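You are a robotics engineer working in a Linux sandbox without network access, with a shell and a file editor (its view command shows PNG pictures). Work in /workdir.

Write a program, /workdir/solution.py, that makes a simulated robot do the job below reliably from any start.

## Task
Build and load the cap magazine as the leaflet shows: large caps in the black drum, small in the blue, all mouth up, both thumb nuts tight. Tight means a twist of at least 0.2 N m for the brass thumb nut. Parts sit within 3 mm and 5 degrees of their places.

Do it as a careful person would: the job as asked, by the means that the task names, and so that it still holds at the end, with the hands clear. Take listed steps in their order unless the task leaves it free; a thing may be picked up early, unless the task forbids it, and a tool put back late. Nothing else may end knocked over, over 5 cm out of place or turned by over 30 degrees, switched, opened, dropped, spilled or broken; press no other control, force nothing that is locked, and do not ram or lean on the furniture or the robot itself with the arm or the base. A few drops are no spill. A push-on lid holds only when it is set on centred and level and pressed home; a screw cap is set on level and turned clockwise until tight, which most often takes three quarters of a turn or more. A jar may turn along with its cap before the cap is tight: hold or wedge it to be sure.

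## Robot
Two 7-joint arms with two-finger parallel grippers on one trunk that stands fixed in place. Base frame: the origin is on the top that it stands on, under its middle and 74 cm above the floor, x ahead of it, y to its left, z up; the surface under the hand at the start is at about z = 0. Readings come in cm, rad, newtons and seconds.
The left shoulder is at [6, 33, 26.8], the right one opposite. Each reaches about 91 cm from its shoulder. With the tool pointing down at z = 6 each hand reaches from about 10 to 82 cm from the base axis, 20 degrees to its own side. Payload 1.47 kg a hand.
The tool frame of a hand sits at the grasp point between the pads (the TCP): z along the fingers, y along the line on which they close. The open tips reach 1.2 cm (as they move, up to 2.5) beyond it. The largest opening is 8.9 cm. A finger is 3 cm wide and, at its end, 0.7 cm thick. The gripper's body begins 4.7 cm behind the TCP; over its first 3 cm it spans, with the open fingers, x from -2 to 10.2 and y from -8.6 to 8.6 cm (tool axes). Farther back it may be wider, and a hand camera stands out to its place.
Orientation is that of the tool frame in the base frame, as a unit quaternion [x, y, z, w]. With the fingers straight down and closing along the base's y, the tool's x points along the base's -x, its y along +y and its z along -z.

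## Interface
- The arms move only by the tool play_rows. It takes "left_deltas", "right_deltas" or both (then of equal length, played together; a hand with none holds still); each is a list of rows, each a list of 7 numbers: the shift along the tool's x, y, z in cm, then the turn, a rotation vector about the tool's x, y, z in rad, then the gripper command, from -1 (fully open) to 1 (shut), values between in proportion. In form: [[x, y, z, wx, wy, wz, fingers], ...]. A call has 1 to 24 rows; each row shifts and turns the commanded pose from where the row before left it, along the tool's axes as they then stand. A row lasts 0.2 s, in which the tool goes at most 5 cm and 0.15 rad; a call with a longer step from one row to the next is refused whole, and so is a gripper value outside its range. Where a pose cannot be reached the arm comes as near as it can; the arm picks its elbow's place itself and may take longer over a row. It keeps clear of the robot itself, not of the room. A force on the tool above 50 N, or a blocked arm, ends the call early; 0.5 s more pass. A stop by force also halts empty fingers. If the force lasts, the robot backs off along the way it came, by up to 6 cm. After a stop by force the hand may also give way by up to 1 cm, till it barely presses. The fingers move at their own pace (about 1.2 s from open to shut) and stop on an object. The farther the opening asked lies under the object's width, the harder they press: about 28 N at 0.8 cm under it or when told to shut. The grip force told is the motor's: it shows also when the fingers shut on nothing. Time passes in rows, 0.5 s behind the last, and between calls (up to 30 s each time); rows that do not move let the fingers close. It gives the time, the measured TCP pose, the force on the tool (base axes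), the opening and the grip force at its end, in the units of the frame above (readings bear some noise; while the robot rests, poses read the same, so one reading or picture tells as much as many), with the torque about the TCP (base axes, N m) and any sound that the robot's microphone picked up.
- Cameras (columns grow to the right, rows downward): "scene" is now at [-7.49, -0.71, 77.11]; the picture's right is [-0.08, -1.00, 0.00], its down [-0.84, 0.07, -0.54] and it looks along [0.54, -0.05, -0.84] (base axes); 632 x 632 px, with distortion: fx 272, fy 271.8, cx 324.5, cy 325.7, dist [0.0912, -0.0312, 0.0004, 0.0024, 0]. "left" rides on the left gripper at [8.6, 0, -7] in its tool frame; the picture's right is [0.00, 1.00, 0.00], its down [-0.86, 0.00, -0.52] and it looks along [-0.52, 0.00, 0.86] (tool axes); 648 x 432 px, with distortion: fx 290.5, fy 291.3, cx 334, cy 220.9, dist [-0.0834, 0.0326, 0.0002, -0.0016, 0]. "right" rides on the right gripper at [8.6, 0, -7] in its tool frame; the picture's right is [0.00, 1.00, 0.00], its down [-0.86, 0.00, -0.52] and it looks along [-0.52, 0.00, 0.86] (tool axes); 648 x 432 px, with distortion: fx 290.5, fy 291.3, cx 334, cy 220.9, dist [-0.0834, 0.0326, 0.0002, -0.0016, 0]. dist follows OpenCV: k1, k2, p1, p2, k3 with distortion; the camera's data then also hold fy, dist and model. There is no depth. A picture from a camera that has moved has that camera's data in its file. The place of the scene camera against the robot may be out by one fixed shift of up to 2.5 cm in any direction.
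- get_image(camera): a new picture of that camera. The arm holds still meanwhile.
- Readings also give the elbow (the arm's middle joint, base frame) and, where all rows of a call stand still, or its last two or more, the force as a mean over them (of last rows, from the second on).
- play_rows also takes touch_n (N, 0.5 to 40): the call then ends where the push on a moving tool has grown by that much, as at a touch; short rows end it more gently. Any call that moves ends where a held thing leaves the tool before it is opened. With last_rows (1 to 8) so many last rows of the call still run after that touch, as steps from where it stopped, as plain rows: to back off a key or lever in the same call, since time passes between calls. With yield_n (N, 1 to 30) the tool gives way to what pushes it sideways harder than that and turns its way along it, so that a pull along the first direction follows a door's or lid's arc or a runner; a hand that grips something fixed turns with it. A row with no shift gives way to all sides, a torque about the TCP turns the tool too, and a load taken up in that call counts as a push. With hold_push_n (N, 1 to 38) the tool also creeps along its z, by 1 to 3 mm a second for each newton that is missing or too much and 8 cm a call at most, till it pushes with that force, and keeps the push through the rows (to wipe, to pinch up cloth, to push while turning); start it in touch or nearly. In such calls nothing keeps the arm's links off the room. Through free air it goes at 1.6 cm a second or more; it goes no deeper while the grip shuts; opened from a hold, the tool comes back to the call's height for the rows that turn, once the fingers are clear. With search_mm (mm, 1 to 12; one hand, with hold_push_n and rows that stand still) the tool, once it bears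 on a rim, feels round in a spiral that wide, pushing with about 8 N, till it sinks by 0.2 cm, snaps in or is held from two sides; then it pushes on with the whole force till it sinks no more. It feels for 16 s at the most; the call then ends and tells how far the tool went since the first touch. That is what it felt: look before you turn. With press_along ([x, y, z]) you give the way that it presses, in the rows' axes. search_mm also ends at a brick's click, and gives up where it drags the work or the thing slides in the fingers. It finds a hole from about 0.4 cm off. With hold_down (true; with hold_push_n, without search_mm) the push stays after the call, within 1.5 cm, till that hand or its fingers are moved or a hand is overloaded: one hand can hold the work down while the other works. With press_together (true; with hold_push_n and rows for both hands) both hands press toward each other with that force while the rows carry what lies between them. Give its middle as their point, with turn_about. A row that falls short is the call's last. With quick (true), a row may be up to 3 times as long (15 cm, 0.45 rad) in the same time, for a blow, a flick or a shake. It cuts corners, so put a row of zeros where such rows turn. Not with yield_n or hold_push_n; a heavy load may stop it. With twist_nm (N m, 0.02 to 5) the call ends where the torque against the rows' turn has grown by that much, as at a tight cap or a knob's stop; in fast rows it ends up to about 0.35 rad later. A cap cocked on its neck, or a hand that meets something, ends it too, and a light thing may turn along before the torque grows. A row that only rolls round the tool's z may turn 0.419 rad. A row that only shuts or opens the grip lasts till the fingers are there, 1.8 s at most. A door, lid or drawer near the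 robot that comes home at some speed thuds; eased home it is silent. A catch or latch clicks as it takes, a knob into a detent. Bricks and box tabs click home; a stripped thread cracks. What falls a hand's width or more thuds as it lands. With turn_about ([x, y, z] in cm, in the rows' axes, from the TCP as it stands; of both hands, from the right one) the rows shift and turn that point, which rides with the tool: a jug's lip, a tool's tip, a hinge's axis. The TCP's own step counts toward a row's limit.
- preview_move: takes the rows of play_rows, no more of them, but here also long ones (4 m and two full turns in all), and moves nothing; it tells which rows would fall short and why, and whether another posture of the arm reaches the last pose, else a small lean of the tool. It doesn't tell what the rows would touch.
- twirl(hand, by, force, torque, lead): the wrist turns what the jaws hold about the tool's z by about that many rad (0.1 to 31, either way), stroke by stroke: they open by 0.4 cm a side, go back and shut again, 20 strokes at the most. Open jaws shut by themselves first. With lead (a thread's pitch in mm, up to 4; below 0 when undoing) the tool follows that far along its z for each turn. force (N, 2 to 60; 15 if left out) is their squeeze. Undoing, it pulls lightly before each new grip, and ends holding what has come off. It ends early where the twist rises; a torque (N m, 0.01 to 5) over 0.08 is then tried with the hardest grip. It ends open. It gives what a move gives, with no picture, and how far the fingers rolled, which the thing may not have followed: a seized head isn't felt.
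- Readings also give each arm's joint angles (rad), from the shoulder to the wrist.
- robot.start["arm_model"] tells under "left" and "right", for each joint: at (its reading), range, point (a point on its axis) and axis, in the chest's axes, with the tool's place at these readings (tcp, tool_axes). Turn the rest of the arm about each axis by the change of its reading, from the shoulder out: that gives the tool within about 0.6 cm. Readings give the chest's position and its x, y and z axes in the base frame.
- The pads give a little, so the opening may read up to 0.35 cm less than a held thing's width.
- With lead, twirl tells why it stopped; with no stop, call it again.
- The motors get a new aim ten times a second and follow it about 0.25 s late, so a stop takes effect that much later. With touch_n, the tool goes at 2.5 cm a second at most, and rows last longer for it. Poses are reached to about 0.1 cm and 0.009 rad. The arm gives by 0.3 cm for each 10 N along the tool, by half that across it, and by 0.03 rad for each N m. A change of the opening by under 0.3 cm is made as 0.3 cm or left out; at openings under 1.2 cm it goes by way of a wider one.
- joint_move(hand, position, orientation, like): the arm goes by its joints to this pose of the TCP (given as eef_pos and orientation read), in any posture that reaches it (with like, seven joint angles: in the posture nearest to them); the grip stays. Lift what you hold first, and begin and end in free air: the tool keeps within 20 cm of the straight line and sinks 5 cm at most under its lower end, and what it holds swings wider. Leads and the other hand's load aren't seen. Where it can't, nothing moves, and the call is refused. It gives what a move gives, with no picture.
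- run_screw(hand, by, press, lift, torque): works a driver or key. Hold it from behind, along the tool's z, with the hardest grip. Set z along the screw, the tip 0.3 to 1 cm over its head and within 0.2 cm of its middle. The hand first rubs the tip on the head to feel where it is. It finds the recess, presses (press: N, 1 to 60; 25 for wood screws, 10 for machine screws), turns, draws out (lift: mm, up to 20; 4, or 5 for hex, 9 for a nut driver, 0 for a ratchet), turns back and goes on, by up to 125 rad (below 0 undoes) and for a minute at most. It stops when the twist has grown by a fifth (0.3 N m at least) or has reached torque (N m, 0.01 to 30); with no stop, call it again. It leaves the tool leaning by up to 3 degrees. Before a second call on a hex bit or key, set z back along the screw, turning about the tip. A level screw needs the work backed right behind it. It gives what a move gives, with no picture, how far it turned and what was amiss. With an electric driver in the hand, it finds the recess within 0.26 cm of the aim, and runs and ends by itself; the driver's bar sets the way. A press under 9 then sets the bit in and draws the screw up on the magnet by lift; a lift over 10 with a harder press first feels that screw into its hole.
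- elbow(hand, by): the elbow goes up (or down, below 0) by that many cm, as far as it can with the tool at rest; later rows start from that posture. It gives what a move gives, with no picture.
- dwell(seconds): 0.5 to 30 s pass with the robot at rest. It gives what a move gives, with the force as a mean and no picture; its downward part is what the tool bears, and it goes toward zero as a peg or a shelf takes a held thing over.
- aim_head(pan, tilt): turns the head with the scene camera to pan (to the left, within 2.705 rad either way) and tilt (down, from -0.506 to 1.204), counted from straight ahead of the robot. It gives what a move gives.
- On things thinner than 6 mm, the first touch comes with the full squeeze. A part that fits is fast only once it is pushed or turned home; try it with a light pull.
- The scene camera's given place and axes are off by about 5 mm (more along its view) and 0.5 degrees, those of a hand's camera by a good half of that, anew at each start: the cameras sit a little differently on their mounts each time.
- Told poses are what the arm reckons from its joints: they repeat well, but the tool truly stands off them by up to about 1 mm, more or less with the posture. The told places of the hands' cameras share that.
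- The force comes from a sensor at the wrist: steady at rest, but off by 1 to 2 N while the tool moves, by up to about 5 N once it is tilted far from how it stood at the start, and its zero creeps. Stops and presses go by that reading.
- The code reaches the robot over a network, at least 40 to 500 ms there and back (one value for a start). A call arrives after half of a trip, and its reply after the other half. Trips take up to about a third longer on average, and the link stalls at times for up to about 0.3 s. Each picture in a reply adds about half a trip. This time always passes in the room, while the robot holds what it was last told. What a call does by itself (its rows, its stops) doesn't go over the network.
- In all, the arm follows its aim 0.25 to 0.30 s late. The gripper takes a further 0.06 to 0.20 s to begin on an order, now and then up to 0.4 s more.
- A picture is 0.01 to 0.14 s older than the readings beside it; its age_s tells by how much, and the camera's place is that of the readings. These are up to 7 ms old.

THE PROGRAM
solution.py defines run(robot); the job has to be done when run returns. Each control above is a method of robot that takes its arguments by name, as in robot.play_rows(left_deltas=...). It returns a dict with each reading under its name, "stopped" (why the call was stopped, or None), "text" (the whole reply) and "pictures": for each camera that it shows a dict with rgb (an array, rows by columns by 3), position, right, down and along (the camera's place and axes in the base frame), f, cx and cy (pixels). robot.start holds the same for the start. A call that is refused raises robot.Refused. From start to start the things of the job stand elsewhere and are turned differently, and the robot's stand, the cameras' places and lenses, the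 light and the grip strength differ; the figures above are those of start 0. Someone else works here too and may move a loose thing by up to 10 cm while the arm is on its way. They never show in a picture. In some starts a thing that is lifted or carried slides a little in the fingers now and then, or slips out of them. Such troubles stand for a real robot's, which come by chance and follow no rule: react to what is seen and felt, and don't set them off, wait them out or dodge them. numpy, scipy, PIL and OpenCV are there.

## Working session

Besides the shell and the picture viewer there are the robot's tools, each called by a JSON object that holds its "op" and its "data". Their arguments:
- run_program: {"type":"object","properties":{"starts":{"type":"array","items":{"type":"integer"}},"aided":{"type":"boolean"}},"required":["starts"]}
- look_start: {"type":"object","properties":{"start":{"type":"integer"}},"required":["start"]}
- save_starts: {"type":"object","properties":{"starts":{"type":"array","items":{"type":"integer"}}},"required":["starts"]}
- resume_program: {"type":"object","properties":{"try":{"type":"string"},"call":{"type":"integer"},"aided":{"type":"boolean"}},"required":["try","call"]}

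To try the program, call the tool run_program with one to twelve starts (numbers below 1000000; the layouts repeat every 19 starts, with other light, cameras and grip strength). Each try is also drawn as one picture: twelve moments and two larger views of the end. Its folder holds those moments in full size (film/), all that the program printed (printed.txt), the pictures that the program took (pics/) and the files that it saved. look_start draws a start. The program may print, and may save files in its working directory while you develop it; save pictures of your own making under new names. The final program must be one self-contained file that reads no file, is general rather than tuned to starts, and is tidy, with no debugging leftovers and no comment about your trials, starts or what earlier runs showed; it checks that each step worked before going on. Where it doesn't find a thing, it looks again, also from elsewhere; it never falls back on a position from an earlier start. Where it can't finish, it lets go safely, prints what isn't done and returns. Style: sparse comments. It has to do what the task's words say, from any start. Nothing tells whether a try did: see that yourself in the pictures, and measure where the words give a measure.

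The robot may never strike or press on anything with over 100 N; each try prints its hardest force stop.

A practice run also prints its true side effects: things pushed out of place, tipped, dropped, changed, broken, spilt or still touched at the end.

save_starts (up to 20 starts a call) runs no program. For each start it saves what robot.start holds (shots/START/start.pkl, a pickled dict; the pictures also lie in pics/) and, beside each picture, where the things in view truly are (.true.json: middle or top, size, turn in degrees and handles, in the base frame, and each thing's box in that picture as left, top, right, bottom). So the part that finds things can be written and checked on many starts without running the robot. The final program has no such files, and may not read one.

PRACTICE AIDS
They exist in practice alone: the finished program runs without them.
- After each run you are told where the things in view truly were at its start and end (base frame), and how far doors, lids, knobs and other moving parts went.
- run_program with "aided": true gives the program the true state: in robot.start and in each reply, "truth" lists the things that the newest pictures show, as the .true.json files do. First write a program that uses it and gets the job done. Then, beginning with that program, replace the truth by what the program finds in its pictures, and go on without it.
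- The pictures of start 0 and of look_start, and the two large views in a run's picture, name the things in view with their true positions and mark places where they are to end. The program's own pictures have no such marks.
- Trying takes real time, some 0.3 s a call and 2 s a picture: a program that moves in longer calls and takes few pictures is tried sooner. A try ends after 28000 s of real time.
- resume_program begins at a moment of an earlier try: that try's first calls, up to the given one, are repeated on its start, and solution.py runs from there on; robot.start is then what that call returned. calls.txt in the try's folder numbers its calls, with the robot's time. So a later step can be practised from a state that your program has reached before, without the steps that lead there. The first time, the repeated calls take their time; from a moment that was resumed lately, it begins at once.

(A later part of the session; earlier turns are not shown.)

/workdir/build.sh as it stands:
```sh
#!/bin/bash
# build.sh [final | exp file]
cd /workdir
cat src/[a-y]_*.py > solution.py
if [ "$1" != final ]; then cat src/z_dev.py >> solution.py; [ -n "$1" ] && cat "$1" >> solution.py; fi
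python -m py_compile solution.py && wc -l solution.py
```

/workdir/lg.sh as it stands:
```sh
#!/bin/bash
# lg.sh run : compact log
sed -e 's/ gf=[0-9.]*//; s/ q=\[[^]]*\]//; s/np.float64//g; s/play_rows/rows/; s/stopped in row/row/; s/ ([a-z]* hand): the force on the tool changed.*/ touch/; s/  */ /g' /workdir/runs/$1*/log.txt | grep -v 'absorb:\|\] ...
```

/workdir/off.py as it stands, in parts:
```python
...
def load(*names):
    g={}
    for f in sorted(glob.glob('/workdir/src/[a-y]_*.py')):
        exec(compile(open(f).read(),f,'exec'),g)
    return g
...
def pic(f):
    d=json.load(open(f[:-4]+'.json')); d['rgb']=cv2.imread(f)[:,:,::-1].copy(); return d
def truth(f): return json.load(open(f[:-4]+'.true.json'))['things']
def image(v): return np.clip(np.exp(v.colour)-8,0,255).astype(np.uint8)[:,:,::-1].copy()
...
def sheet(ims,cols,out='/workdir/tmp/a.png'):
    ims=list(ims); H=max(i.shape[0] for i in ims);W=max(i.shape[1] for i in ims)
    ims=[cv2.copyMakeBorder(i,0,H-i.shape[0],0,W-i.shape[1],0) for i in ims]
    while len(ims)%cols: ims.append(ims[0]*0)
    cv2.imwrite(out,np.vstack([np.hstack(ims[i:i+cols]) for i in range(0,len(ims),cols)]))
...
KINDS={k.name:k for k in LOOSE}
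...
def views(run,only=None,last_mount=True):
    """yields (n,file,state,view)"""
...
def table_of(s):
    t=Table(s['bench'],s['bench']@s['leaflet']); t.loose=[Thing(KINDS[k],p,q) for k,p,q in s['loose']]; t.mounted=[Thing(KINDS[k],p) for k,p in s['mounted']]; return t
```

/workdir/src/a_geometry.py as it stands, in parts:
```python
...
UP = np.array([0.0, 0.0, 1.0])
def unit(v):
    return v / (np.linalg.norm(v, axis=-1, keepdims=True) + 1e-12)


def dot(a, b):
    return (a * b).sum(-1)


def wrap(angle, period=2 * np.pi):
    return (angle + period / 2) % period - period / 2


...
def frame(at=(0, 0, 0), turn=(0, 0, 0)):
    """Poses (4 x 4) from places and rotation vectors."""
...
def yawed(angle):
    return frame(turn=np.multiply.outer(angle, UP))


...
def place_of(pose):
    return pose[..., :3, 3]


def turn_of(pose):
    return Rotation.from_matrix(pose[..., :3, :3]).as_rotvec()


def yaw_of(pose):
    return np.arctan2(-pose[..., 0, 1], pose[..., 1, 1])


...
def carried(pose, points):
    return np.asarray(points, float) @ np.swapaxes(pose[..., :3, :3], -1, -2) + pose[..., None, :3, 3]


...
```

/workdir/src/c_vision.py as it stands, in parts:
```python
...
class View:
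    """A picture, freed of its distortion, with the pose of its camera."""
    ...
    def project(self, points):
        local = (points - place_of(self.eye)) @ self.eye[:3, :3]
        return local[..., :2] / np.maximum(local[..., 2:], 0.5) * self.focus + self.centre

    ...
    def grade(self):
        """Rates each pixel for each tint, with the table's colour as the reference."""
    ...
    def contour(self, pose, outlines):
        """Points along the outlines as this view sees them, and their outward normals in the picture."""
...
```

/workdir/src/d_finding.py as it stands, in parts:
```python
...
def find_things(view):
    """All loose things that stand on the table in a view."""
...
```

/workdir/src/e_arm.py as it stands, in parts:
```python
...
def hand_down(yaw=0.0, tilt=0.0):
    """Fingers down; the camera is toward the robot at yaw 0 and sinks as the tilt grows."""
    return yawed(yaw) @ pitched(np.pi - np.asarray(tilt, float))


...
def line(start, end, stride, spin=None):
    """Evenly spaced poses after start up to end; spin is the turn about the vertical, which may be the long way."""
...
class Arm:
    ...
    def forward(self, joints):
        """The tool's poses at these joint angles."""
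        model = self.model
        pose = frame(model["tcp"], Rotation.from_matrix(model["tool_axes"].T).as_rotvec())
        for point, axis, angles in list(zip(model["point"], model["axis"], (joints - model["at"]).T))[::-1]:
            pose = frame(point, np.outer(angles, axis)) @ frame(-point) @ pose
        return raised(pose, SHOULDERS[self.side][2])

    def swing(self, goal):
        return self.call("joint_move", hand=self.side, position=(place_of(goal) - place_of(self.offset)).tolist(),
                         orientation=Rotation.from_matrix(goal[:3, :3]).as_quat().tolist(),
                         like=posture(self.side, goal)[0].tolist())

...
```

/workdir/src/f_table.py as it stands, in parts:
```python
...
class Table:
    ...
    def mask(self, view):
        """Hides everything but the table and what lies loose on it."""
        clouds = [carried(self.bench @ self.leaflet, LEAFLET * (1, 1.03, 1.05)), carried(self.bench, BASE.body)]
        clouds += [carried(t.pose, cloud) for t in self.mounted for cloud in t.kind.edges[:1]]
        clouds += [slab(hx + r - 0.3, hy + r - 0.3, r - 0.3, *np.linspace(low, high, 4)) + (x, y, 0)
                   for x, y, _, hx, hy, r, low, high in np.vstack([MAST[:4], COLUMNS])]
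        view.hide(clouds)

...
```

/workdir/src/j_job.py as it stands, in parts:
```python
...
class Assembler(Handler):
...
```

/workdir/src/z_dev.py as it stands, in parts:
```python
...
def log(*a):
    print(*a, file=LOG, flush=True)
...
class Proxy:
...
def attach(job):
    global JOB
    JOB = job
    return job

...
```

```bash
cd /workdir && grep -n '^\[25[3-9]\]\|^\[26[0-3]\]' runs/010_start8/log.txt | cut -c1-260; ./lg.sh 010_start8 200 | sed -n '/=== mount cover/,$p' | grep -v '^\[.*rows [lr] n=[0-9]* \[' | cut -c1-150 | head -40; grep -n '^\[3[1-9]\]\|^\[4[0-6]\]\|absorb' runs/010_start8/log.txt | sed -n '10,36p' | cut -c1-150
```

```text
398:[253] t=511.1 play_rows r n=16  [ 17.79 -56.14  39.08] yaw 117.0 tilt 0.1 w=8.79 gf=0.1 F=[-0.7, -0.6, 0.3] q=[-0.0, -0.9, -0.5, 2.1, -0.4, 1.8, 0.6]  
399:[254] t=513.0 play_rows l n=1  [31.97 33.   39.01] yaw 179.9 tilt 0.3 w=8.85 gf=0.0 F=[0.6, 0.6, -0.2] q=[0.0, -0.7, 0.0, 2.2, -0.0, 1.7, -0.0]  
400:[255] t=515.6 joint_move l n=0  [82.71 27.31 21.93] yaw -149.9 tilt 34.5 w=8.85 gf=0.0 F=[0.5, 0.6, -0.5] q=[0.2, 0.8, 0.0, 1.1, -0.5, 0.8, 1.0]  
401:[256] picture left
403:[257] t=520.3 joint_move l n=0  [ 19.25 -18.51  23.16] yaw 120.0 tilt 20.4 w=8.85 gf=0.1 F=[1.1, 0.4, -1.0] q=[1.2, -0.0, 0.1, 2.2, -0.2, 0.7, 0.4]  
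404:[258] t=521.1 play_rows l n=1  [ 19.68 -18.63  23.14] yaw 120.1 tilt 19.6 w=8.85 gf=0.1 F=[0.9, 0.1, -0.4] q=[1.2, 0.0, 0.1, 2.1, -0.2, 0.7, 0.4]  
405:[259] picture left
407:[260] t=526.2 play_rows l n=24  [35.86 15.56 13.37] yaw 151.0 tilt 0.4 w=8.85 gf=0.1 F=[0.5, 1.1, -0.5] q=[0.9, -0.3, -0.4, 2.6, -0.2, 0.8, 0.1] STOP stopped in row 11 (left hand): the arm was blocked (forearm on something outside); the commanded pose is n
408:[261] t=531.4 joint_move l n=0  [  8.79 -10.43  22.  ] yaw 30.0 tilt 34.3 w=8.85 gf=0.0 F=[0.0, 0.9, -0.8] q=[1.3, -0.2, -0.0, 2.4, 0.7, 1.0, -1.8]  {'hardest press of base, trunk or arm so far': '35 N', 'stops so far': 1}
409:[262] picture left
411:[263] t=536.7 joint_move l n=0  [31.96 33.07 39.02] yaw 179.9 tilt 0.3 w=8.85 gf=0.0 F=[0.6, 0.7, 0.0] q=[0.0, -0.7, -0.0, 2.2, -0.0, 1.7, 0.0]  {'hardest press of base, trunk or arm so far': '35 N', 'stops so far': 1}
=== mount cover [57.98 -0. 4.1 ] yaw 89.7 tilt 0.0
 plan cover ('right', (1.26), '[58.87 12.4 3.7 ] yaw -92.1 tilt 0.0')
 TROUBLE in examine: the cover is not where it was
 TROUBLE in mount: the cover is not where it was
=== mount cover [57.98 -0. 4.1 ] yaw 89.7 tilt 0.0
 plan cover ('right', (0.58), '[59.08 12.3 3.7 ] yaw -94.6 tilt 0.0')
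 TROUBLE in examine: the cover is not where it was
 TROUBLE in mount: the cover is not where it was
=== mount cover [57.98 -0. 4.1 ] yaw 89.7 tilt 0.0
 plan cover ('right', (0.69), '[59.38 12.4 3.7 ] yaw -95.3 tilt 0.0')
 TROUBLE in examine: the cover is not where it was
 TROUBLE in mount: the cover is not where it was
=== mount thumb nut [52.38 0.03 4.6 ] yaw 89.7 tilt 0.0
 plan thumb nut ('right', (0.31), '[ 65.82 -18.6 3.09] yaw -120.0 tilt 0.0')
[286] t=584.8 joint_move r n=0 [ 65.85 -18.57 7.27] yaw -120.1 tilt 0.1 w=3.67 F=[-0.5, -0.1, 0.1] {'hardest press of base, trunk or arm so far': '35 
 examine thumb nut [ 66.12 -18.61 0. ] yaw -0.0 tilt 0.0 0.74 moved 0.29 TRUE brass thumb nut d=[-0.02 0.01 0. ] dyaw 0.0 tilt 0
 plan thumb nut ('right', (0.05), '[ 66.12 -18.61 3.09] yaw -120.0 tilt 0.0')
[289] t=587.9 rows r n=4 {'touch_n': 5} [ 66.21 -18.63 3.17] yaw -120.1 tilt 0.1 w=3.67 F=[-0.3, -0.1, 0.4] {'hardest press of base, trunk or arm so f
 held thumb nut fit shift [ 0. 0. -0.02] 0.0 TRUE brass thumb nut d=[-0.11 -0.02 -0.04] dyaw 0.0 tilt 0
[294] t=594.5 rows r n=1 {'touch_n': 5} [52.35 0.05 9.12] yaw -105.2 tilt 0.2 w=2.77 F=[-0.3, -0.4, -0.5] {'hardest press of base, trunk or arm so far
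[295] t=596.3 rows r n=6 {'touch_n': 5} [52.41 0.06 8.48] yaw -105.2 tilt 0.4 w=2.77 F=[-0.1, -0.3, 0.7] STOP row 6 touch
 inspect thumb nut (array([-0.07, -0.28, 0. ]), 0.68) TRUE brass thumb nut d=[ 0.02 -0.03 0.7 ] dyaw 0.0 tilt 0
=== mount thumb nut [63.58 -0.03 4.6 ] yaw 89.7 tilt 0.0
 plan thumb nut ('right', (0.3), '[ 44.52 -18.67 3.09] yaw -120.0 tilt 0.0')
[299] t=602.0 joint_move r n=0 [ 44.61 -18.59 7.27] yaw -120.2 tilt 0.1 w=3.64 F=[-0.3, -0.3, 0.0] {'hardest press of base, trunk or arm so far': '35 
 examine thumb nut [ 44.51 -18.76 0. ] yaw -0.0 tilt 0.0 0.73 moved 0.09 TRUE brass thumb nut d=[-0.01 -0.04 0. ] dyaw 0.0 tilt 0
 plan thumb nut ('right', (0.13), '[ 44.51 -18.76 3.09] yaw -120.0 tilt 0.0')
[302] t=606.0 rows r n=5 {'touch_n': 5} [ 44.52 -18.77 3.12] yaw -119.6 tilt 0.1 w=3.64 F=[-0.6, 0.1, 0.0] {'hardest press of base, trunk or arm so fa
 held thumb nut fit shift [ 0. 0. -0.04] 0.0 TRUE brass thumb nut d=[ 0.02 -0.03 -0.03] dyaw 0.0 tilt 0
[307] t=612.1 rows r n=1 {'touch_n': 5} [63.59 -0.18 9.04] yaw -105.0 tilt 0.2 w=2.77 F=[-0.2, -0.5, -0.2] {'hardest press of base, trunk or arm so fa
[308] t=613.9 rows r n=6 {'touch_n': 5} [63.61 -0.06 8.41] yaw -105.0 tilt 0.4 w=2.77 F=[-0.3, -0.2, 0.6] STOP row 6 touch
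 inspect thumb nut (array([-0.04, -0.28, 0. ]), 0.72) TRUE brass thumb nut d=[-11.18 0.03 0.7 ] dyaw 0.0 tilt 0
38:  absorb: {'black drum': 0, 'blue drum': 1, 'cover': 1, 'cap holder': 2, 'thumb nut': 2, 'large cap': 6, 'small cap': 6} unseen 509
41:  absorb: {'black drum': 0, 'blue drum': 1, 'cover': 1, 'cap holder': 2, 'thumb nut': 2, 'large cap': 6, 'small cap': 6} unseen 352
43:[31] picture right
44:  absorb: {'black drum': 1, 'blue drum': 1, 'cover': 1, 'cap holder': 2, 'thumb nut': 2, 'large cap': 6, 'small cap': 6} unseen 242
67:[32] t=67.2 play_rows r n=1  [31.86 17.2  23.14] yaw -104.9 tilt 20.1 w=3.56 gf=0.0 F=[-0.1, 0.6, -0.1] q=[1.1, 0.1, -0.0, 2.0, 0.1, 0.7, -0.3]  
68:[33] t=68.5 joint_move r n=0  [29.53 19.3   8.18] yaw -90.0 tilt 0.0 w=3.56 gf=0.1 F=[0.2, 0.3, 0.2] q=[1.1, 0.5, 0.0, 1.8, -0.0, 0.8, -0.4]  
69:[34] picture right
70:  absorb: {'black drum': 1, 'blue drum': 1, 'cover': 1, 'cap holder': 2, 'thumb nut': 2, 'large cap': 6, 'small cap': 6} unseen 226
73:[35] t=70.1 play_rows r n=1  [29.5  19.28  8.18] yaw -90.0 tilt 0.1 w=5.35 gf=0.1 F=[0.0, 0.0, 0.1] q=[1.1, 0.5, 0.0, 1.8, -0.0, 0.8, -0.4]  
74:[36] t=71.5 play_rows r n=3  [29.52 19.29 12.42] yaw -90.0 tilt 0.1 w=5.35 gf=0.1 F=[-0.2, 0.3, -0.3] q=[1.1, 0.4, 0.0, 1.8, -0.0, 0.9, -0.4]  
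75:[37] t=73.9 play_rows r n=5  [28.78 17.14 23.05] yaw -105.0 tilt 20.1 w=8.88 gf=0.0 F=[-0.1, -0.1, -0.3] q=[1.1, 0.0, 0.1, 2.1, 0.1, 0.7, -0.3]  
76:[38] picture right
77:  absorb: {'black drum': 1, 'blue drum': 1, 'cover': 1, 'cap holder': 2, 'thumb nut': 2, 'large cap': 6, 'small cap': 6} unseen 226
80:[39] t=80.5 play_rows r n=19  [28.82 25.43  8.31] yaw -89.8 tilt 0.2 w=3.53 gf=0.1 F=[0.0, 0.0, -0.1] q=[1.1, 0.7, 0.1, 1.5, -0.1, 1.0, -0.3]  
81:[40] picture right
82:  absorb: {'black drum': 1, 'blue drum': 1, 'cover': 1, 'cap holder': 2, 'thumb nut': 2, 'large cap': 6, 'small cap': 6} unseen 224
85:[41] t=82.4 play_rows r n=1  [28.8  25.41  8.27] yaw -90.0 tilt 0.1 w=5.43 gf=0.0 F=[0.0, 0.1, -0.1] q=[1.1, 0.7, 0.1, 1.5, -0.1, 1.0, -0.3]  
86:[42] t=83.5 play_rows r n=3  [28.8  25.4   9.42] yaw -90.0 tilt 0.0 w=5.43 gf=0.1 F=[-0.2, -0.1, 0.1] q=[1.1, 0.7, 0.1, 1.5, -0.1, 1.0, -0.3]  {'ri
87:[43] t=90.0 play_rows r n=20  [28.83 23.22 23.15] yaw -105.1 tilt 19.9 w=8.85 gf=0.1 F=[0.2, 0.2, -0.2] q=[1.1, 0.2, 0.1, 1.9, 0.0, 0.7, -0.1]  
88:[44] picture right
89:  absorb: {'black drum': 1, 'blue drum': 1, 'cover': 1, 'cap holder': 2, 'thumb nut': 2, 'large cap': 6, 'small cap': 6} unseen 213
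92:[45] t=96.8 play_rows r n=20  [28.72 25.57  8.23] yaw -104.8 tilt 0.1 w=3.53 gf=0.1 F=[-0.1, 0.1, -0.4] q=[1.1, 0.7, 0.1, 1.5, -0.1, 1.0, -0.1]  
93:[46] picture right
94:  absorb: {'black drum': 1, 'blue drum': 1, 'cover': 1, 'cap holder': 2, 'thumb nut': 2, 'large cap': 6, 'small cap': 6} unseen 213
116:  absorb: {'black drum': 0, 'blue drum': 1, 'cover': 1, 'cap holder': 2, 'thumb nut': 2, 'large cap': 6, 'small cap': 6} unseen 213
137:  absorb: {'black drum': 0, 'blue drum': 0, 'cover': 1, 'cap holder': 2, 'thumb nut': 2, 'large cap': 6, 'small cap': 6} unseen 213
159:  absorb: {'black drum': 0, 'blue drum': 0, 'cover': 1, 'cap holder': 2, 'thumb nut': 2, 'large cap': 5, 'small cap': 6} unseen 213
```

View /workdir/runs/010_start8/film.png

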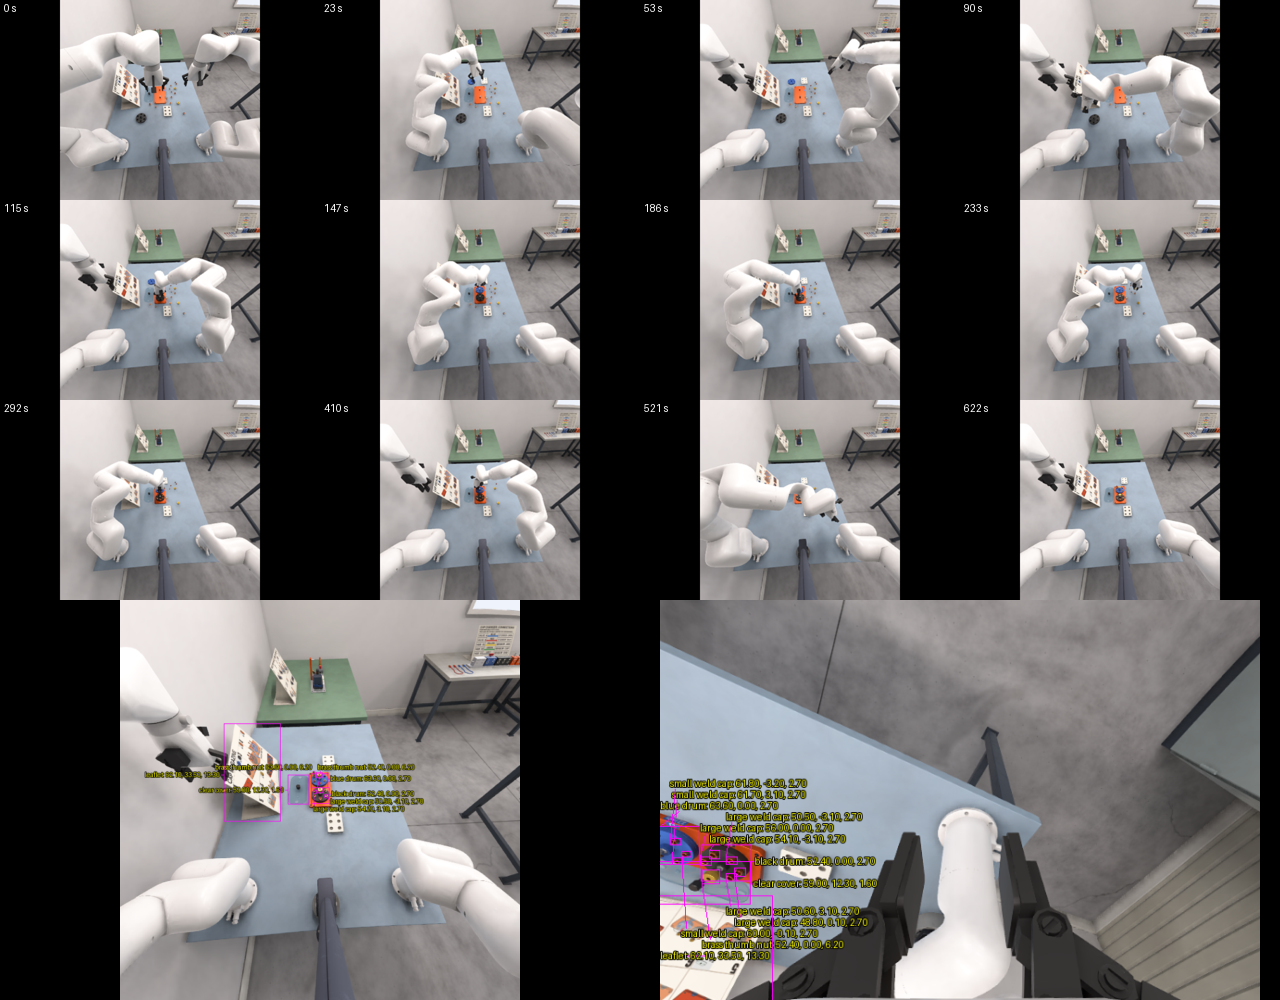

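```bash
cd /workdir && head -c 600 runs/010_start8/calls.txt; cat > tmp/drift.py <<'EOF'
import sys,re; sys.path.insert(0,'/workdir')
from off import *
s=pickle.load(open('/workdir/shots/8/start.pkl','rb'))
class R: start=s
arms={a[0]:Arm(R,a,dict(s)) for a in ('left','right')}
def jac(a,q):
    T=a.forward(np.vstack([q,q+1e-4*np.eye(7)]))
    return T[0],np.c_[(place_of(T[1:])-place_of(T[0]))/100,turn_of(T[1:]@np.linalg.inv(T[0]))].T/1e-4
def track(a,q,poses,W,k=0,q0=None):
    for P in poses:
        for _ in range(2):
            T,J=jac(a,q); e=np.r_[(place_of(P)-place_of(T))/100,turn_of(P@np.linalg.inv(T))]
            Ji=W[:,None]*J.T@np.linalg.inv(J@(W[:,None]*J.T)+1e-6*np.eye(6))
            q=q+Ji@e
    return q
for run in ('008_start12','008_start8','010_start8'):
    last={}
    for l in open(f'/workdir/runs/{run}/log.txt'):
        m=re.match(r'\[(\d+)\] t=\S+ (\w+) ([lr]) n=(\d+).* q=(\[[^\]]*\])',l)
        if not m: continue
        q=np.array(eval(m[5])); h=m[3]
        if h in last and m[2]=='play_rows' and int(m[4])>=7 and 'touch' not in l:
            a=arms[h]; q0=last[h]; A,B=a.forward(np.array([q0,q]))
            best=None
            sh=wrap(yaw_of(B)-yaw_of(A))
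            for sp in (sh,sh-2*np.pi*np.sign(sh)):
                p=track(a,q0,line(A,B,2.0,sp),np.ones(7))
                if best is None or abs(p-q).max()<abs(best-q).max(): best=p
            print(run[:3],m[1],h,m[4],'q3',q0[2],'->',q[2],'pred %.1f'%best[2],'q1',q[0],'%.1f'%best[0])
        last[h]=q
EOF
python tmp/drift.py
```

```text
1 0.8 s play_rows
2 4.3 s joint_move
3 5.3 s play_rows
4 8.9 s joint_move
5 9.0 s get_image
6 11.5 s joint_move
7 15.0 s joint_move
8 15.1 s get_image
9 18.7 s joint_move
10 18.8 s get_image
11 22.8 s joint_move
12 22.9 s get_image
13 25.6 s joint_move
14 25.7 s get_image
15 28.5 s joint_move
16 33.4 s play_rows
17 33.5 s get_image
18 37.9 s joint_move
19 38.0 s get_image
20 42.0 s joint_move
21 42.1 s get_image
22 45.3 s joint_move
23 45.4 s get_image
24 52.5 s joint_move
25 52.7 s get_image
26 55.7 s joint_move
27 55.8 s get_image
28 59.5 s joint_move
29 59.6 s get_image
30 63.7 s joint_move008 8 l 18 q3 0.0 -> 2.0 pred 2.1 q1 -1.5 -1.6
008 10 l 16 q3 2.0 -> 1.5 pred 1.5 q1 -0.8 -0.8
008 12 l 24 q3 1.5 -> 1.6 pred 1.6 q1 -0.7 -0.7
008 15 l 21 q3 1.6 -> 1.8 pred 1.8 q1 -1.3 -1.3
008 17 l 15 q3 1.8 -> 0.0 pred 0.0 q1 -1.1 -1.1
008 18 r 16 q3 0.0 -> 2.0 pred 2.1 q1 -1.5 -1.6
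008 20 r 15 q3 2.0 -> 1.3 pred 1.3 q1 -0.7 -0.7
008 22 r 24 q3 1.3 -> 1.2 pred 1.2 q1 -0.3 -0.3
008 23 r 7 q3 1.2 -> 0.9 pred 0.9 q1 -0.0 -0.0
008 25 r 21 q3 0.9 -> 1.8 pred 1.8 q1 -1.3 -1.3
008 27 r 14 q3 1.8 -> 2.0 pred 2.0 q1 -0.9 -0.9
008 29 r 24 q3 2.0 -> 1.0 pred 1.0 q1 -0.4 -0.4
008 8 l 11 q3 0.0 -> 0.4 pred 0.3 q1 0.2 0.3
008 10 l 18 q3 0.4 -> 0.1 pred 0.2 q1 0.3 0.2
008 12 l 24 q3 0.1 -> 0.5 pred 0.5 q1 0.3 0.3
008 15 l 21 q3 0.6 -> 0.3 pred 0.3 q1 0.4 0.4
008 17 l 10 q3 0.3 -> 0.5 pred 0.5 q1 0.3 0.3
008 19 l 12 q3 0.5 -> 0.1 pred 0.1 q1 -0.2 -0.2
008 20 r 18 q3 0.0 -> 0.9 pred 0.9 q1 0.2 0.2
008 22 r 16 q3 0.9 -> 0.8 pred 0.8 q1 -0.2 -0.2
008 24 r 24 q3 0.8 -> 1.1 pred 1.1 q1 0.0 -0.0
008 27 r 21 q3 1.2 -> 0.9 pred 0.9 q1 -0.0 0.0
008 29 r 10 q3 0.9 -> 1.1 pred 1.1 q1 -0.0 -0.0
008 31 r 24 q3 1.1 -> 0.9 pred 0.9 q1 -0.3 -0.3
010 16 r 17 q3 0.0 -> 1.7 pred 1.7 q1 -1.8 -1.8
010 39 r 19 q3 0.1 -> 0.1 pred 0.1 q1 1.1 1.1
010 43 r 20 q3 0.1 -> 0.1 pred 0.1 q1 1.1 1.1
010 45 r 20 q3 0.1 -> 0.1 pred 0.1 q1 1.1 1.1
010 51 r 20 q3 0.1 -> -0.2 pred -0.2 q1 0.8 0.8
010 58 r 17 q3 -0.2 -> -0.6 pred -0.6 q1 0.1 0.1
010 66 l 7 q3 -0.0 -> -0.4 pred -0.3 q1 0.9 0.9
010 80 l 7 q3 0.0 -> 0.1 pred 0.1 q1 0.5 0.5
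010 123 l 8 q3 0.0 -> -0.1 pred -0.1 q1 0.6 0.6
010 152 l 9 q3 0.0 -> -0.1 pred -0.1 q1 0.8 0.8
010 176 r 18 q3 -0.6 -> -0.6 pred -0.6 q1 0.7 0.7
010 182 r 8 q3 -0.6 -> -0.5 pred -0.5 q1 0.9 0.9
010 211 r 10 q3 -0.1 -> -0.0 pred -0.0 q1 0.5 0.5
010 226 r 11 q3 0.0 -> 0.1 pred 0.1 q1 0.5 0.5
010 241 r 9 q3 -0.0 -> 0.0 pred 0.1 q1 0.7 0.7
010 253 r 16 q3 -0.0 -> -0.5 pred -0.5 q1 -0.0 0.0
010 260 l 24 q3 0.1 -> -0.4 pred -0.3 q1 0.9 0.8
010 268 r 24 q3 -0.0 -> 0.9 pred 0.9 q1 -1.0 -1.0
010 269 r 11 q3 0.9 -> 2.3 pred 2.3 q1 -2.1 -2.1
010 292 r 8 q3 -0.0 -> 0.1 pred 0.1 q1 0.5 0.5
010 305 r 9 q3 0.0 -> 0.1 pred 0.1 q1 0.5 0.5
010 312 r 18 q3 0.1 -> -0.4 pred -0.4 q1 -0.3 -0.3
```

```bash
cd /workdir && cat > tmp/el.py <<'EOF'
import sys,re; sys.path.insert(0,'/workdir')
from off import *
s=pickle.load(open('/workdir/shots/8/start.pkl','rb'))
m={k:np.array(v,float) for k,v in s['arm_model']['left'].items()}
def chain(q):
    T=frame((0,0,26.8)); P=[];A=[]
    for p,a,d in zip(m['point'],m['axis'],q-m['at']):
        P.append(carried(T,[p])[0]); A.append(T[:3,:3]@a); T=T@frame(p,a*d)@frame(-p)
    return np.array(P),np.array(A),carried(T,[m['tcp']])
for q in ([0.9,-0.3,-0.4,2.6,-0.2,0.8,0.1],[0.9,-0.3,-0.35,2.6,-0.2,0.8,0.1]):
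    P,A,t=chain(np.array(q)); print(P[2:],A[4],t, P[4]+34.25*A[4])
print([ (t['name'],t.get('centre'),t.get('size'),t.get('yaw')) for t in truth('/workdir/shots/8/pics/000_scene.png') if 'leaf' in t['name']])
EOF
python tmp/el.py; grep -n '^\[260\]' runs/010_start8/log.txt | cut -c150-600; grep -i 'block\|press' runs/010_start8/printed.txt | head -3
```

```text
[[ 0.61 39.79 54.79]
 [ 5.09 37.44 56.22]
 [30.44 20.7  38.62]
 [30.44 20.7  38.62]
 [36.86 16.17 29.12]] [-0.6   0.43  0.68] [[37.43 16.32 14.15]] [10.01 35.39 61.85]
[[ 0.61 39.79 54.79]
 [ 4.96 37.21 56.25]
 [29.69 19.44 38.78]
 [29.69 19.44 38.78]
 [35.99 14.7  29.31]] [-0.58  0.45  0.68] [[36.75 14.95 14.35]] [ 9.71 34.89 61.91]
[]
STOP stopped in row 11 (left hand): the arm was blocked (forearm on something outside); the commanded pose is now the measured one {'the left forearm leant on something, up to 37 N': '', 'hardest press of base, trunk or arm so far': '35 N', 'stops so far': 1}
```

```bash
cd /workdir && cat >> tmp/el.py <<'EOF'
exec(open('/workdir/tmp/drift.py').read().split('for run in')[0])
a=arms['l']; q=np.array([1.2,0.0,0.1,2.1,-0.2,0.7,0.4]); A=a.forward(q[None])[0]
hub=frame((6,33,0))@yawed(-0.5)@frame((34,0,12))@hand_down(np.pi)
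print(place_of(A))
for P in line(A,hub,4.5):
    q=track(a,q,[P],np.ones(7)); Pt,Ax,t=chain(q); print(q,Pt[2],Pt[3],Pt[4])
EOF
python tmp/el.py | tail -12; python - <<'EOF'
import json
d=json.load(open('/workdir/shots/8/pics/000_scene.true.json')); print([k for k in d]); print([t['name'] for t in d['things']])
EOF
ls /workdir/runs/010_start8/film
```

```text
 [35.99 14.7  29.31]] [-0.58  0.45  0.68] [[36.75 14.95 14.35]] [ 9.71 34.89 61.91]
[]
[ 22.43 -18.74  24.97]
[ 1.17 -0.07  0.07  2.2  -0.17  0.7   0.39] [ 5.21 34.88 56.03] [ 6.88 29.91 56.39] [17.48 -1.44 44.66]
[ 1.15 -0.13  0.04  2.3  -0.15  0.71  0.37] [ 4.4  36.54 55.85] [ 6.35 31.71 56.54] [18.68  1.41 43.79]
[ 1.12 -0.19  0.    2.38 -0.13  0.72  0.35] [ 3.57 37.96 55.58] [ 5.83 33.31 56.56] [19.97  4.24 42.87]
[ 1.08 -0.24 -0.04  2.46 -0.12  0.73  0.33] [ 2.75 39.1  55.28] [ 5.34 34.7  56.51] [21.34  7.06 41.92]
[ 1.04 -0.28 -0.09  2.53 -0.11  0.74  0.29] [ 1.96 39.92 54.99] [ 4.91 35.82 56.41] [22.8   9.87 40.94]
[ 1.   -0.3  -0.15  2.58 -0.11  0.74  0.26] [ 1.25 40.37 54.76] [ 4.59 36.61 56.31] [24.35 12.67 39.92]
[ 0.95 -0.32 -0.21  2.62 -0.12  0.75  0.21] [ 0.7  40.38 54.66] [ 4.44 37.05 56.25] [26.   15.47 38.87]
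[ 0.89 -0.31 -0.28  2.65 -0.13  0.76  0.16] [ 0.43 39.94 54.72] [ 4.56 37.08 56.25] [27.75 18.25 37.79]
[ 0.84 -0.28 -0.35  2.65 -0.14  0.76  0.11] [ 0.58 39.05 54.96] [ 5.08 36.71 56.32] [29.6  21.03 36.67]
['time_s', 'things']
['black drum', 'large weld cap', 'large weld cap', 'large weld cap', 'large weld cap', 'large weld cap', 'large weld cap', 'blue drum', 'small weld cap', 'small weld cap', 'small weld cap', 'small weld cap', 'small weld cap', 'small weld cap', 'clear cover', 'brass thumb nut']
00_0s.png
01_23s.png
02_53s.png
03_90s.png
04_115s.png
05_147s.png
06_186s.png
07_233s.png
08_292s.png
09_410s.png
10_521s.png
11_622s.png
```

```bash
cd /workdir && cat > tmp/ov.py <<'EOF'
import sys,re; sys.path.insert(0,'/workdir')
from off import *
def chain(m,q):
    T=frame((0,0,26.8)); P=[];A=[]
    for p,a,d in zip(m['point'],m['axis'],q-m['at']):
        P.append(carried(T,[p])[0]); A.append(T[:3,:3]@a); T=T@frame(p,a*d)@frame(-p)
    return np.array(P),np.array(A)
ims=[]
for n in (0,8,5,12):
    s=pickle.load(open(f'/workdir/shots/{n}/start.pkl','rb')); v=View(s['pictures']['scene']); im=image(v)
    im=(255*(im/255.)**2.2).astype(np.uint8)
    for side in ('left','right'):
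        m={k:np.array(x,float) for k,x in s['arm_model'][side].items()}
        P,A=chain(m,m['at'])
        if n==0: print(side,m['at'],A)
        def ln(a,b,c): 
            u=v.project(np.array([a,b])).astype(int); cv2.line(im,tuple(u[0].tolist()),tuple(u[1].tolist()),c,1)
        ln(P[0],P[2],(0,0,255)); ln(P[2],P[3],(0,0,255)); ln(P[4],P[4]+34.25*A[4]*np.sign(dot(A[4],P[3]-P[4])),(0,0,255)); ln(P[4],P[6],(0,0,255))
        for k in (-10,-5,0,5,10):
            u=v.project(P[3]+k*A[3]).astype(int); cv2.circle(im,tuple(u.tolist()),3,(255,0,0) if k>0 else (0,160,0),-1)
        for k in (-10,-5,0,5,10):
            u=v.project(P[4]+k*A[5]).astype(int); cv2.circle(im,tuple(u.tolist()),3,(255,0,0) if k>0 else (0,160,0),-1)
            u=v.project(P[1]+k*A[1]).astype(int); cv2.circle(im,tuple(u.tolist()),3,(255,0,0) if k>0 else (0,160,0),-1)
    ims.append(im[:560])
sheet(ims,2)
EOF
python tmp/ov.py
```

```text
left [ 0.79 -0.35 -0.16  2.07 -0.06  1.42 -2.5 ] [[ 0.    0.   -1.  ]
 [ 0.71  0.71  0.  ]
 [ 0.24 -0.24 -0.94]
 [ 0.59  0.8  -0.06]
 [-0.79  0.59  0.15]
 [ 0.6   0.8   0.  ]
 [ 0.   -0.    1.  ]]
right [ 1.07 -0.69 -0.43  2.22 -0.27  1.57 -2.41] [[ 0.    0.    1.  ]
 [-0.88  0.48  0.  ]
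 [-0.3  -0.56  0.77]
 [-0.64  0.72  0.27]
 [ 0.74  0.67 -0.  ]
 [-0.67  0.74  0.  ]
 [-0.   -0.   -1.  ]]
```

View /workdir/tmp/a.png

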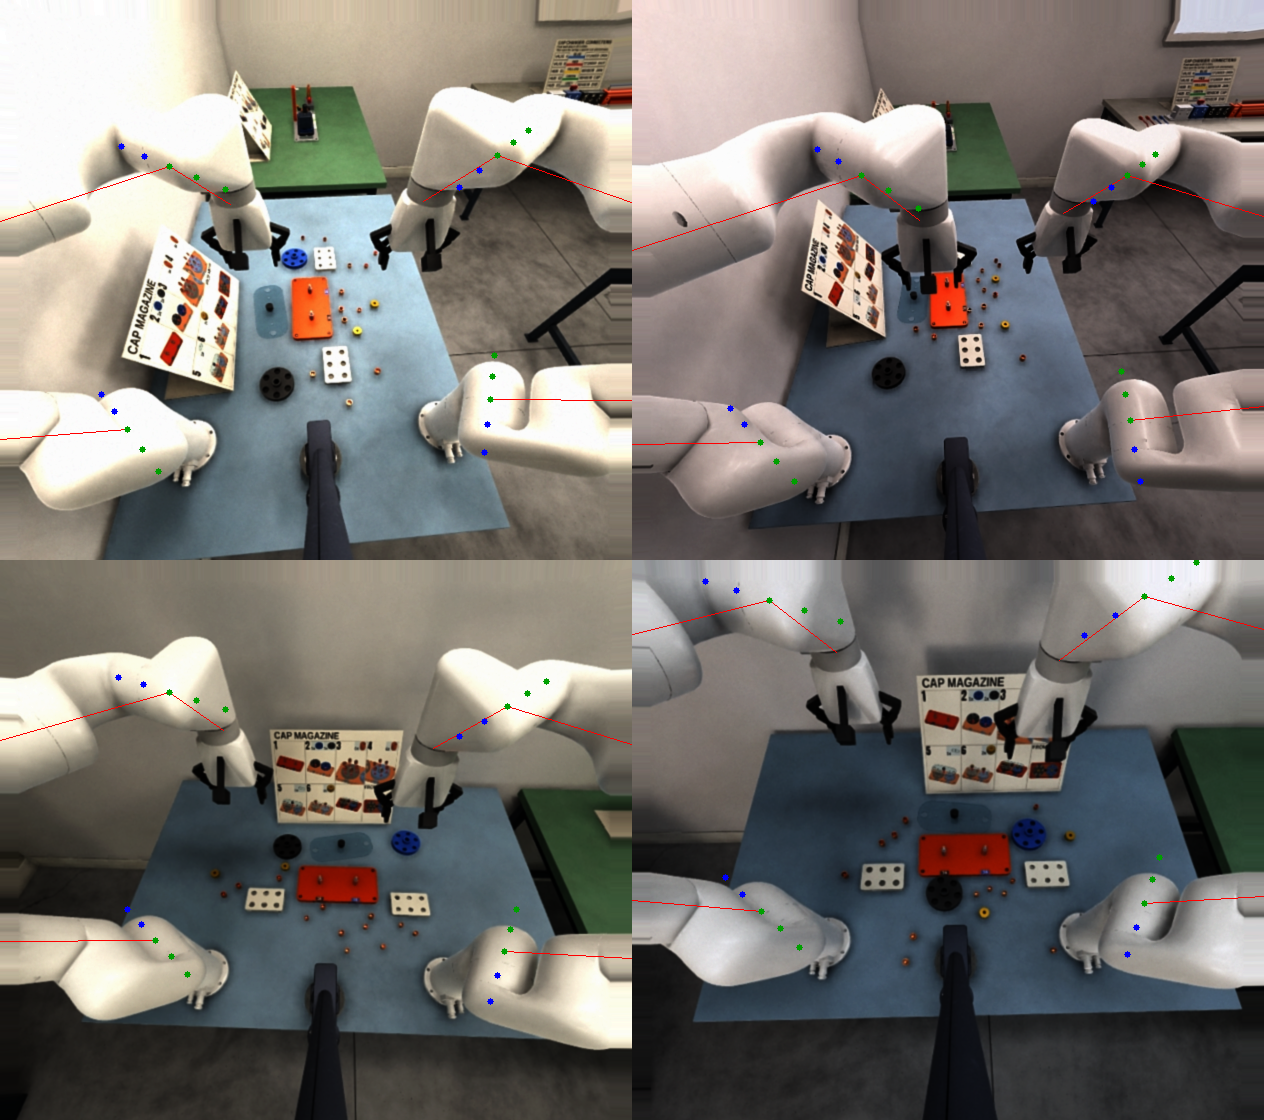

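```bash
cd /workdir && grep -n 'picture' runs/010_start8/log.txt | sed -n '/26[4-9]\]\|27[0-9]\]\|28[0-4]\]/p' | tr '\n' ' '; cat > tmp/h.py <<'EOF'
import sys; sys.path.insert(0,'/workdir')
from off import *
run=sys.argv[1]; only=[int(a) for a in sys.argv[2:]]
ims=[]
for n,f,s,v in views(run,only=only):
    tb=table_of(s)
    if not s['load']: tb.mask(v)
    v.grade()
    im=image(v); im=(im*(.7+.3*v.open)[...,None]).astype(np.uint8)
    items=[]
    if s['load']: items.append((s['pose']@s['load'][1],KINDS[s['load'][0]].edges))
    else: items+=[(t.pose,[t.kind.body]) for t in find_things(v)]
    for T,outs in items:
        p,_=v.contour(T,outs)
        for q in v.project(carried(T,p)): cv2.circle(im,tuple(int(x) for x in (q*8).round()),8,(0,255,0),-1,cv2.LINE_AA,3)
    cv2.putText(im,str(n),(5,20),0,.6,(0,0,255),2); ims.append(im)
sheet(ims,2)
EOF
python tmp/h.py 010_start8 40 46 270 276 191 242
```

```text
415:[267] picture right 421:[270] picture right 428:[274] picture right 433:[276] picture right 440:[280] picture right 445:[282] picture right 
```

View /workdir/tmp/a.png

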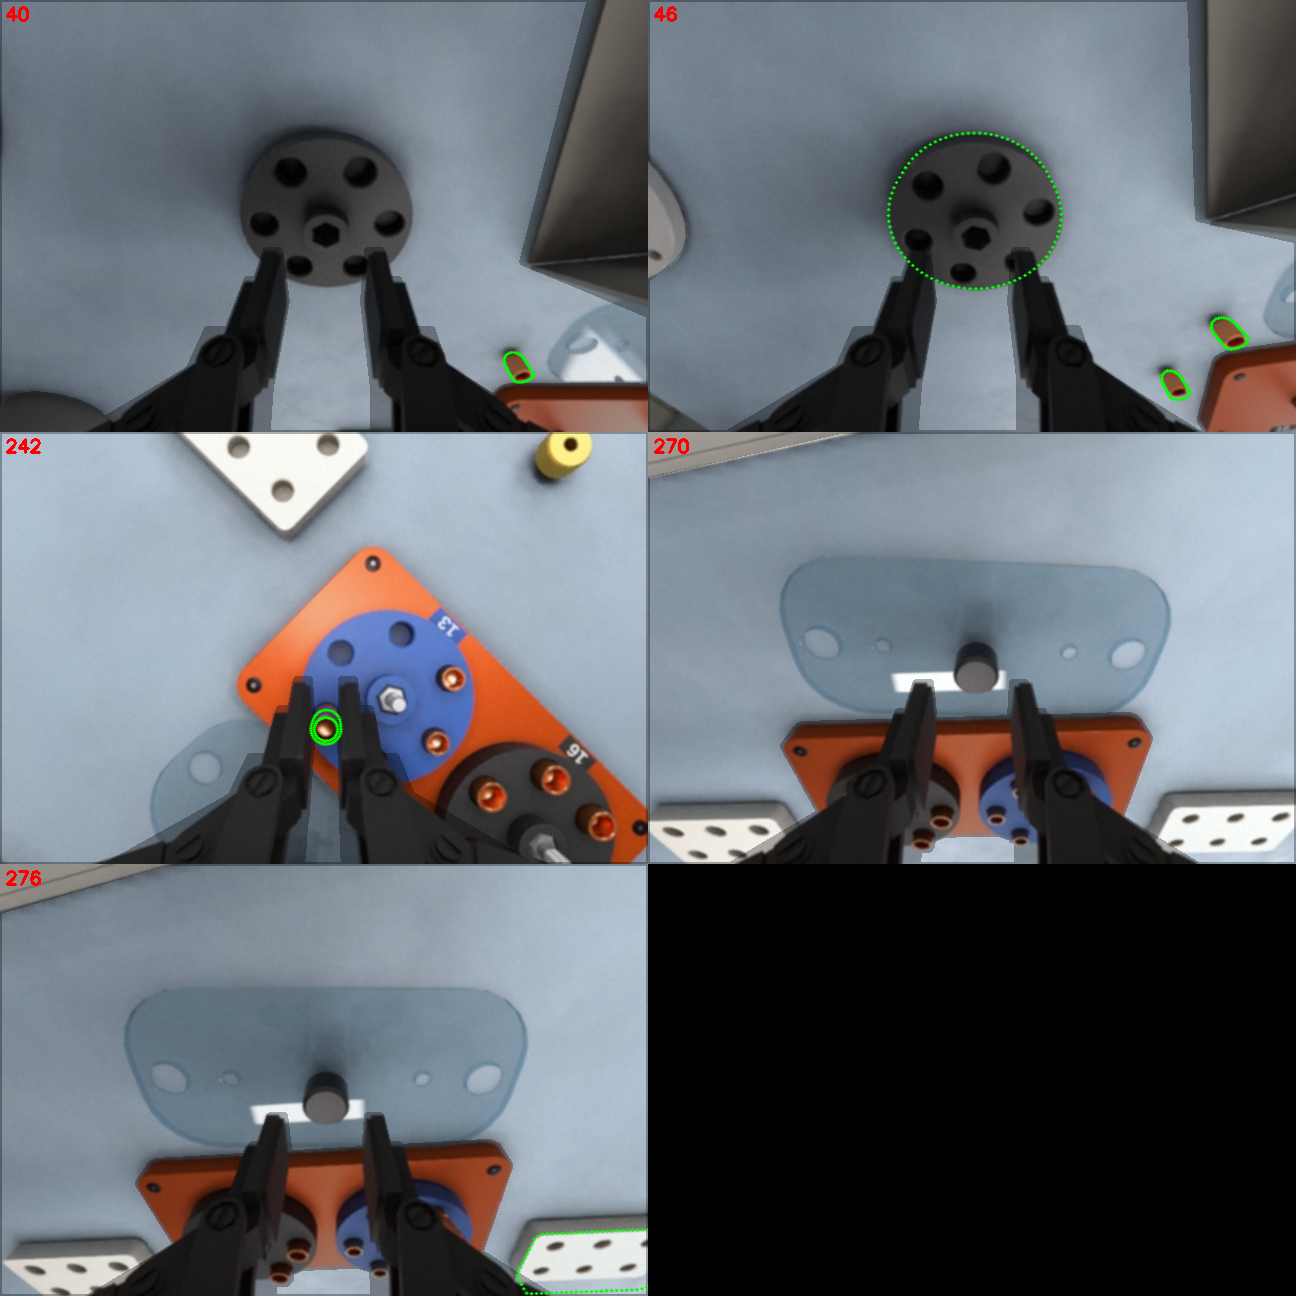

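```bash
cd /workdir && cat > tmp/e_elbow.py <<'EOF'
def run(robot):
    job = attach(Assembler(Proxy(robot)))
    arm = job.arms[1]
    out = []
    robot.aim_head(pan=-1.35, tilt=0.55)
    for bearing, r, z in ((0.0, 26, 39), (1.3, 30, 39), (-0.9, 36, 34), (0.6, 45, 39)):
        arm.swing(frame((6, -33, 0)) @ yawed(-bearing) @ frame((r, 0, z)) @ hand_down(np.pi))
        robot.get_image(camera='scene')
        out.append(arm.joints)
    pickle.dump(out, open('q.pkl', 'wb'))
EOF
./build.sh tmp/e_elbow.py
```

```text
1322 solution.py
```

{"op": "run_program", "data": {"starts": [8], "aided": true}}

```text
start 8: the program crashed; ended at 8 s after 6 calls; force stops 0; side effects: none; picture: runs/011_start8/film.png
truly, at the start (base frame, cm): black drum middle [29.5, 19.1, 1.3], turned 121.0 degrees; large weld cap middle [44.6, -10.7, 1.0], turned -9.0 degrees; large weld cap middle [44.6, 11.2, 1.0], turned 166.0 degrees; large weld cap middle [58.1, -17.4, 1.0], turned 80.0 degrees; large weld cap middle [52.9, -12.6, 1.0], turned -16.0 degrees; large weld cap middle [41.2, 5.2, 1.0], turned -168.0 degrees; large weld cap middle [31.7, -22.2, 1.0], turned -127.0 degrees; blue drum middle [80.1, 10.0, 1.3], turned -159.0 degrees; small weld cap middle [51.6, -7.3, 0.8], turned -94.0 degrees; small weld cap middle [76.6, -20.3, 0.8], turned -81.0 degrees; small weld cap middle [66.1, -11.9, 0.8], turned -3.0 degrees; small weld cap middle [71.3, -14.1, 0.8], turned 52.0 degrees; small weld cap middle [73.8, -21.3, 0.8], turned 0.0 degrees; small weld cap middle [60.9, -13.6, 0.8], turned 10.0 degrees; clear cover middle [59.0, 12.3, 1.6], turned -4.0 degrees; brass thumb nut middle [66.1, -18.6, 0.9], turned -38.0 degrees
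truly, at the end (base frame, cm): black drum middle [29.5, 19.1, 1.3], turned 121.0 degrees; large weld cap middle [44.6, -10.7, 1.0], turned -9.0 degrees; large weld cap middle [44.6, 11.2, 1.0], turned 166.0 degrees; large weld cap middle [58.1, -17.4, 1.0], turned 80.0 degrees; large weld cap middle [52.9, -12.6, 1.0], turned -16.0 degrees; large weld cap middle [41.2, 5.2, 1.0], turned -168.0 degrees; large weld cap middle [31.7, -22.2, 1.0], turned -127.0 degrees; blue drum middle [80.1, 10.0, 1.3], turned -159.0 degrees; small weld cap middle [51.6, -7.3, 0.8], turned -94.0 degrees; small weld cap middle [76.6, -20.3, 0.8], turned -81.0 degrees; small weld cap middle [66.1, -11.9, 0.8], turned -3.0 degrees; small weld cap middle [71.3, -14.1, 0.8], turned 52.0 degrees; small weld cap middle [60.9, -13.6, 0.8], turned 10.0 degrees; clear cover middle [59.0, 12.3, 1.6], turned -4.0 degrees; brass thumb nut middle [66.1, -18.6, 0.9], turned -38.0 degrees; brass thumb nut middle [44.5, -18.8, 0.9], turned -99.0 degrees
Traceback (most recent call last):
  File "solution.py", line 601, in call
    reply = getattr(self.robot, control)(**arguments)
  File "solution.py", line 1248, in f
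    out = getattr(s.r, name)(**kw)
Refused: it found no way there; nothing moved

The above exception was the direct cause of the following exception:

Traceback (most recent call last):
  File "solution.py", line 1319, in run
    arm.swing(frame((6, -33, 0)) @ yawed(-bearing) @ frame((r, 0, z)) @ hand_down(np.pi))
    ~~~~~~~~~^^^^^^^^^^^^^^^^^^^^^^^^^^^^^^^^^^^^^^^^^^^^^^^^^^^^^^^^^^^^^^^^^^^^^^^^^^^^
  File "solution.py", line 647, in swing
    return self.call("joint_move", hand=self.side, position=(place_of(goal) - place_of(self.offset)).tolist(),
           ~~~~~~~~~^^^^^^^^^^^^^^^^^^^^^^^^^^^^^^^^^^^^^^^^^^^^^^^^^^^^^^^^^^^^^^^^^^^^^^^^^^^^^^^^^^^^^^^^^^
  File "solution.py", line 603, in call
    raise Trouble(f"{control} was refused: {refusal}") from refusal
<run_path>.Trouble: joint_move was refused: it found no way there; nothing moved
```

```bash
cd /workdir && cat > tmp/ov.py <<'EOF'
import sys,re; sys.path.insert(0,'/workdir')
from off import *
def chain(m,q):
    T=frame((0,0,26.8)); P=[];A=[]
    for p,a,d in zip(m['point'],m['axis'],q-m['at']):
        P.append(carried(T,[p])[0]); A.append(T[:3,:3]@a); T=T@frame(p,a*d)@frame(-p)
    return np.array(P),np.array(A)
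ims=[]
s=pickle.load(open(f'/workdir/shots/8/start.pkl','rb')); m={k:np.array(x,float) for k,x in s['arm_model']['right'].items()}
d=sorted(glob.glob('/workdir/runs/011_start8'))[0]
for q,f in zip(pickle.load(open(d+'/q.pkl','rb')),sorted(glob.glob(d+'/pics/*scene.png'))[1:]):
    v=View(pic(f)); im=image(v); im=(255*(im/255.)**2.2).astype(np.uint8)
    P,A=chain(m,q); fo=unit(P[3]-P[4]); fo=A[4]*np.sign(dot(A[4],fo)); oe=-A[3]; ow=-A[5]
    balls=[(P[3],5.2),(P[3]+6.5*oe,5.2),(P[4]+27*fo+2*oe,5),(P[4]+18*fo,5),(P[4]+10*fo+4*ow,5),(P[4]+6*ow,4.6),(P[4],5),(P[2]*.65+P[0]*.35,5.5),(P[0]*.7+.3*P[2]+7*A[1],5.5),(P[0]+7*A[1],5.5)]
    for c,r in balls:
        z=unit(c-place_of(v.eye)); x=unit(np.cross(z,UP)); y=np.cross(z,x); a=np.linspace(0,6.3,40)[:,None]
        cv2.polylines(im,[v.project(c+r*(np.cos(a)*x+np.sin(a)*y)).astype(np.int32)],True,(0,0,255),1)
    ims.append(im[60:600])
sheet(ims,2)
EOF
python tmp/ov.py
```

```text
Traceback (most recent call last):
  File "/workdir/tmp/ov.py", line 11, in <module>
    for q,f in zip(pickle.load(open(d+'/q.pkl','rb')),sorted(glob.glob(d+'/pics/*scene.png'))[1:]):
                               ~~~~^^^^^^^^^^^^^^^^^
FileNotFoundError: [Errno 2] No such file or directory: '/workdir/runs/011_start8/q.pkl'
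```

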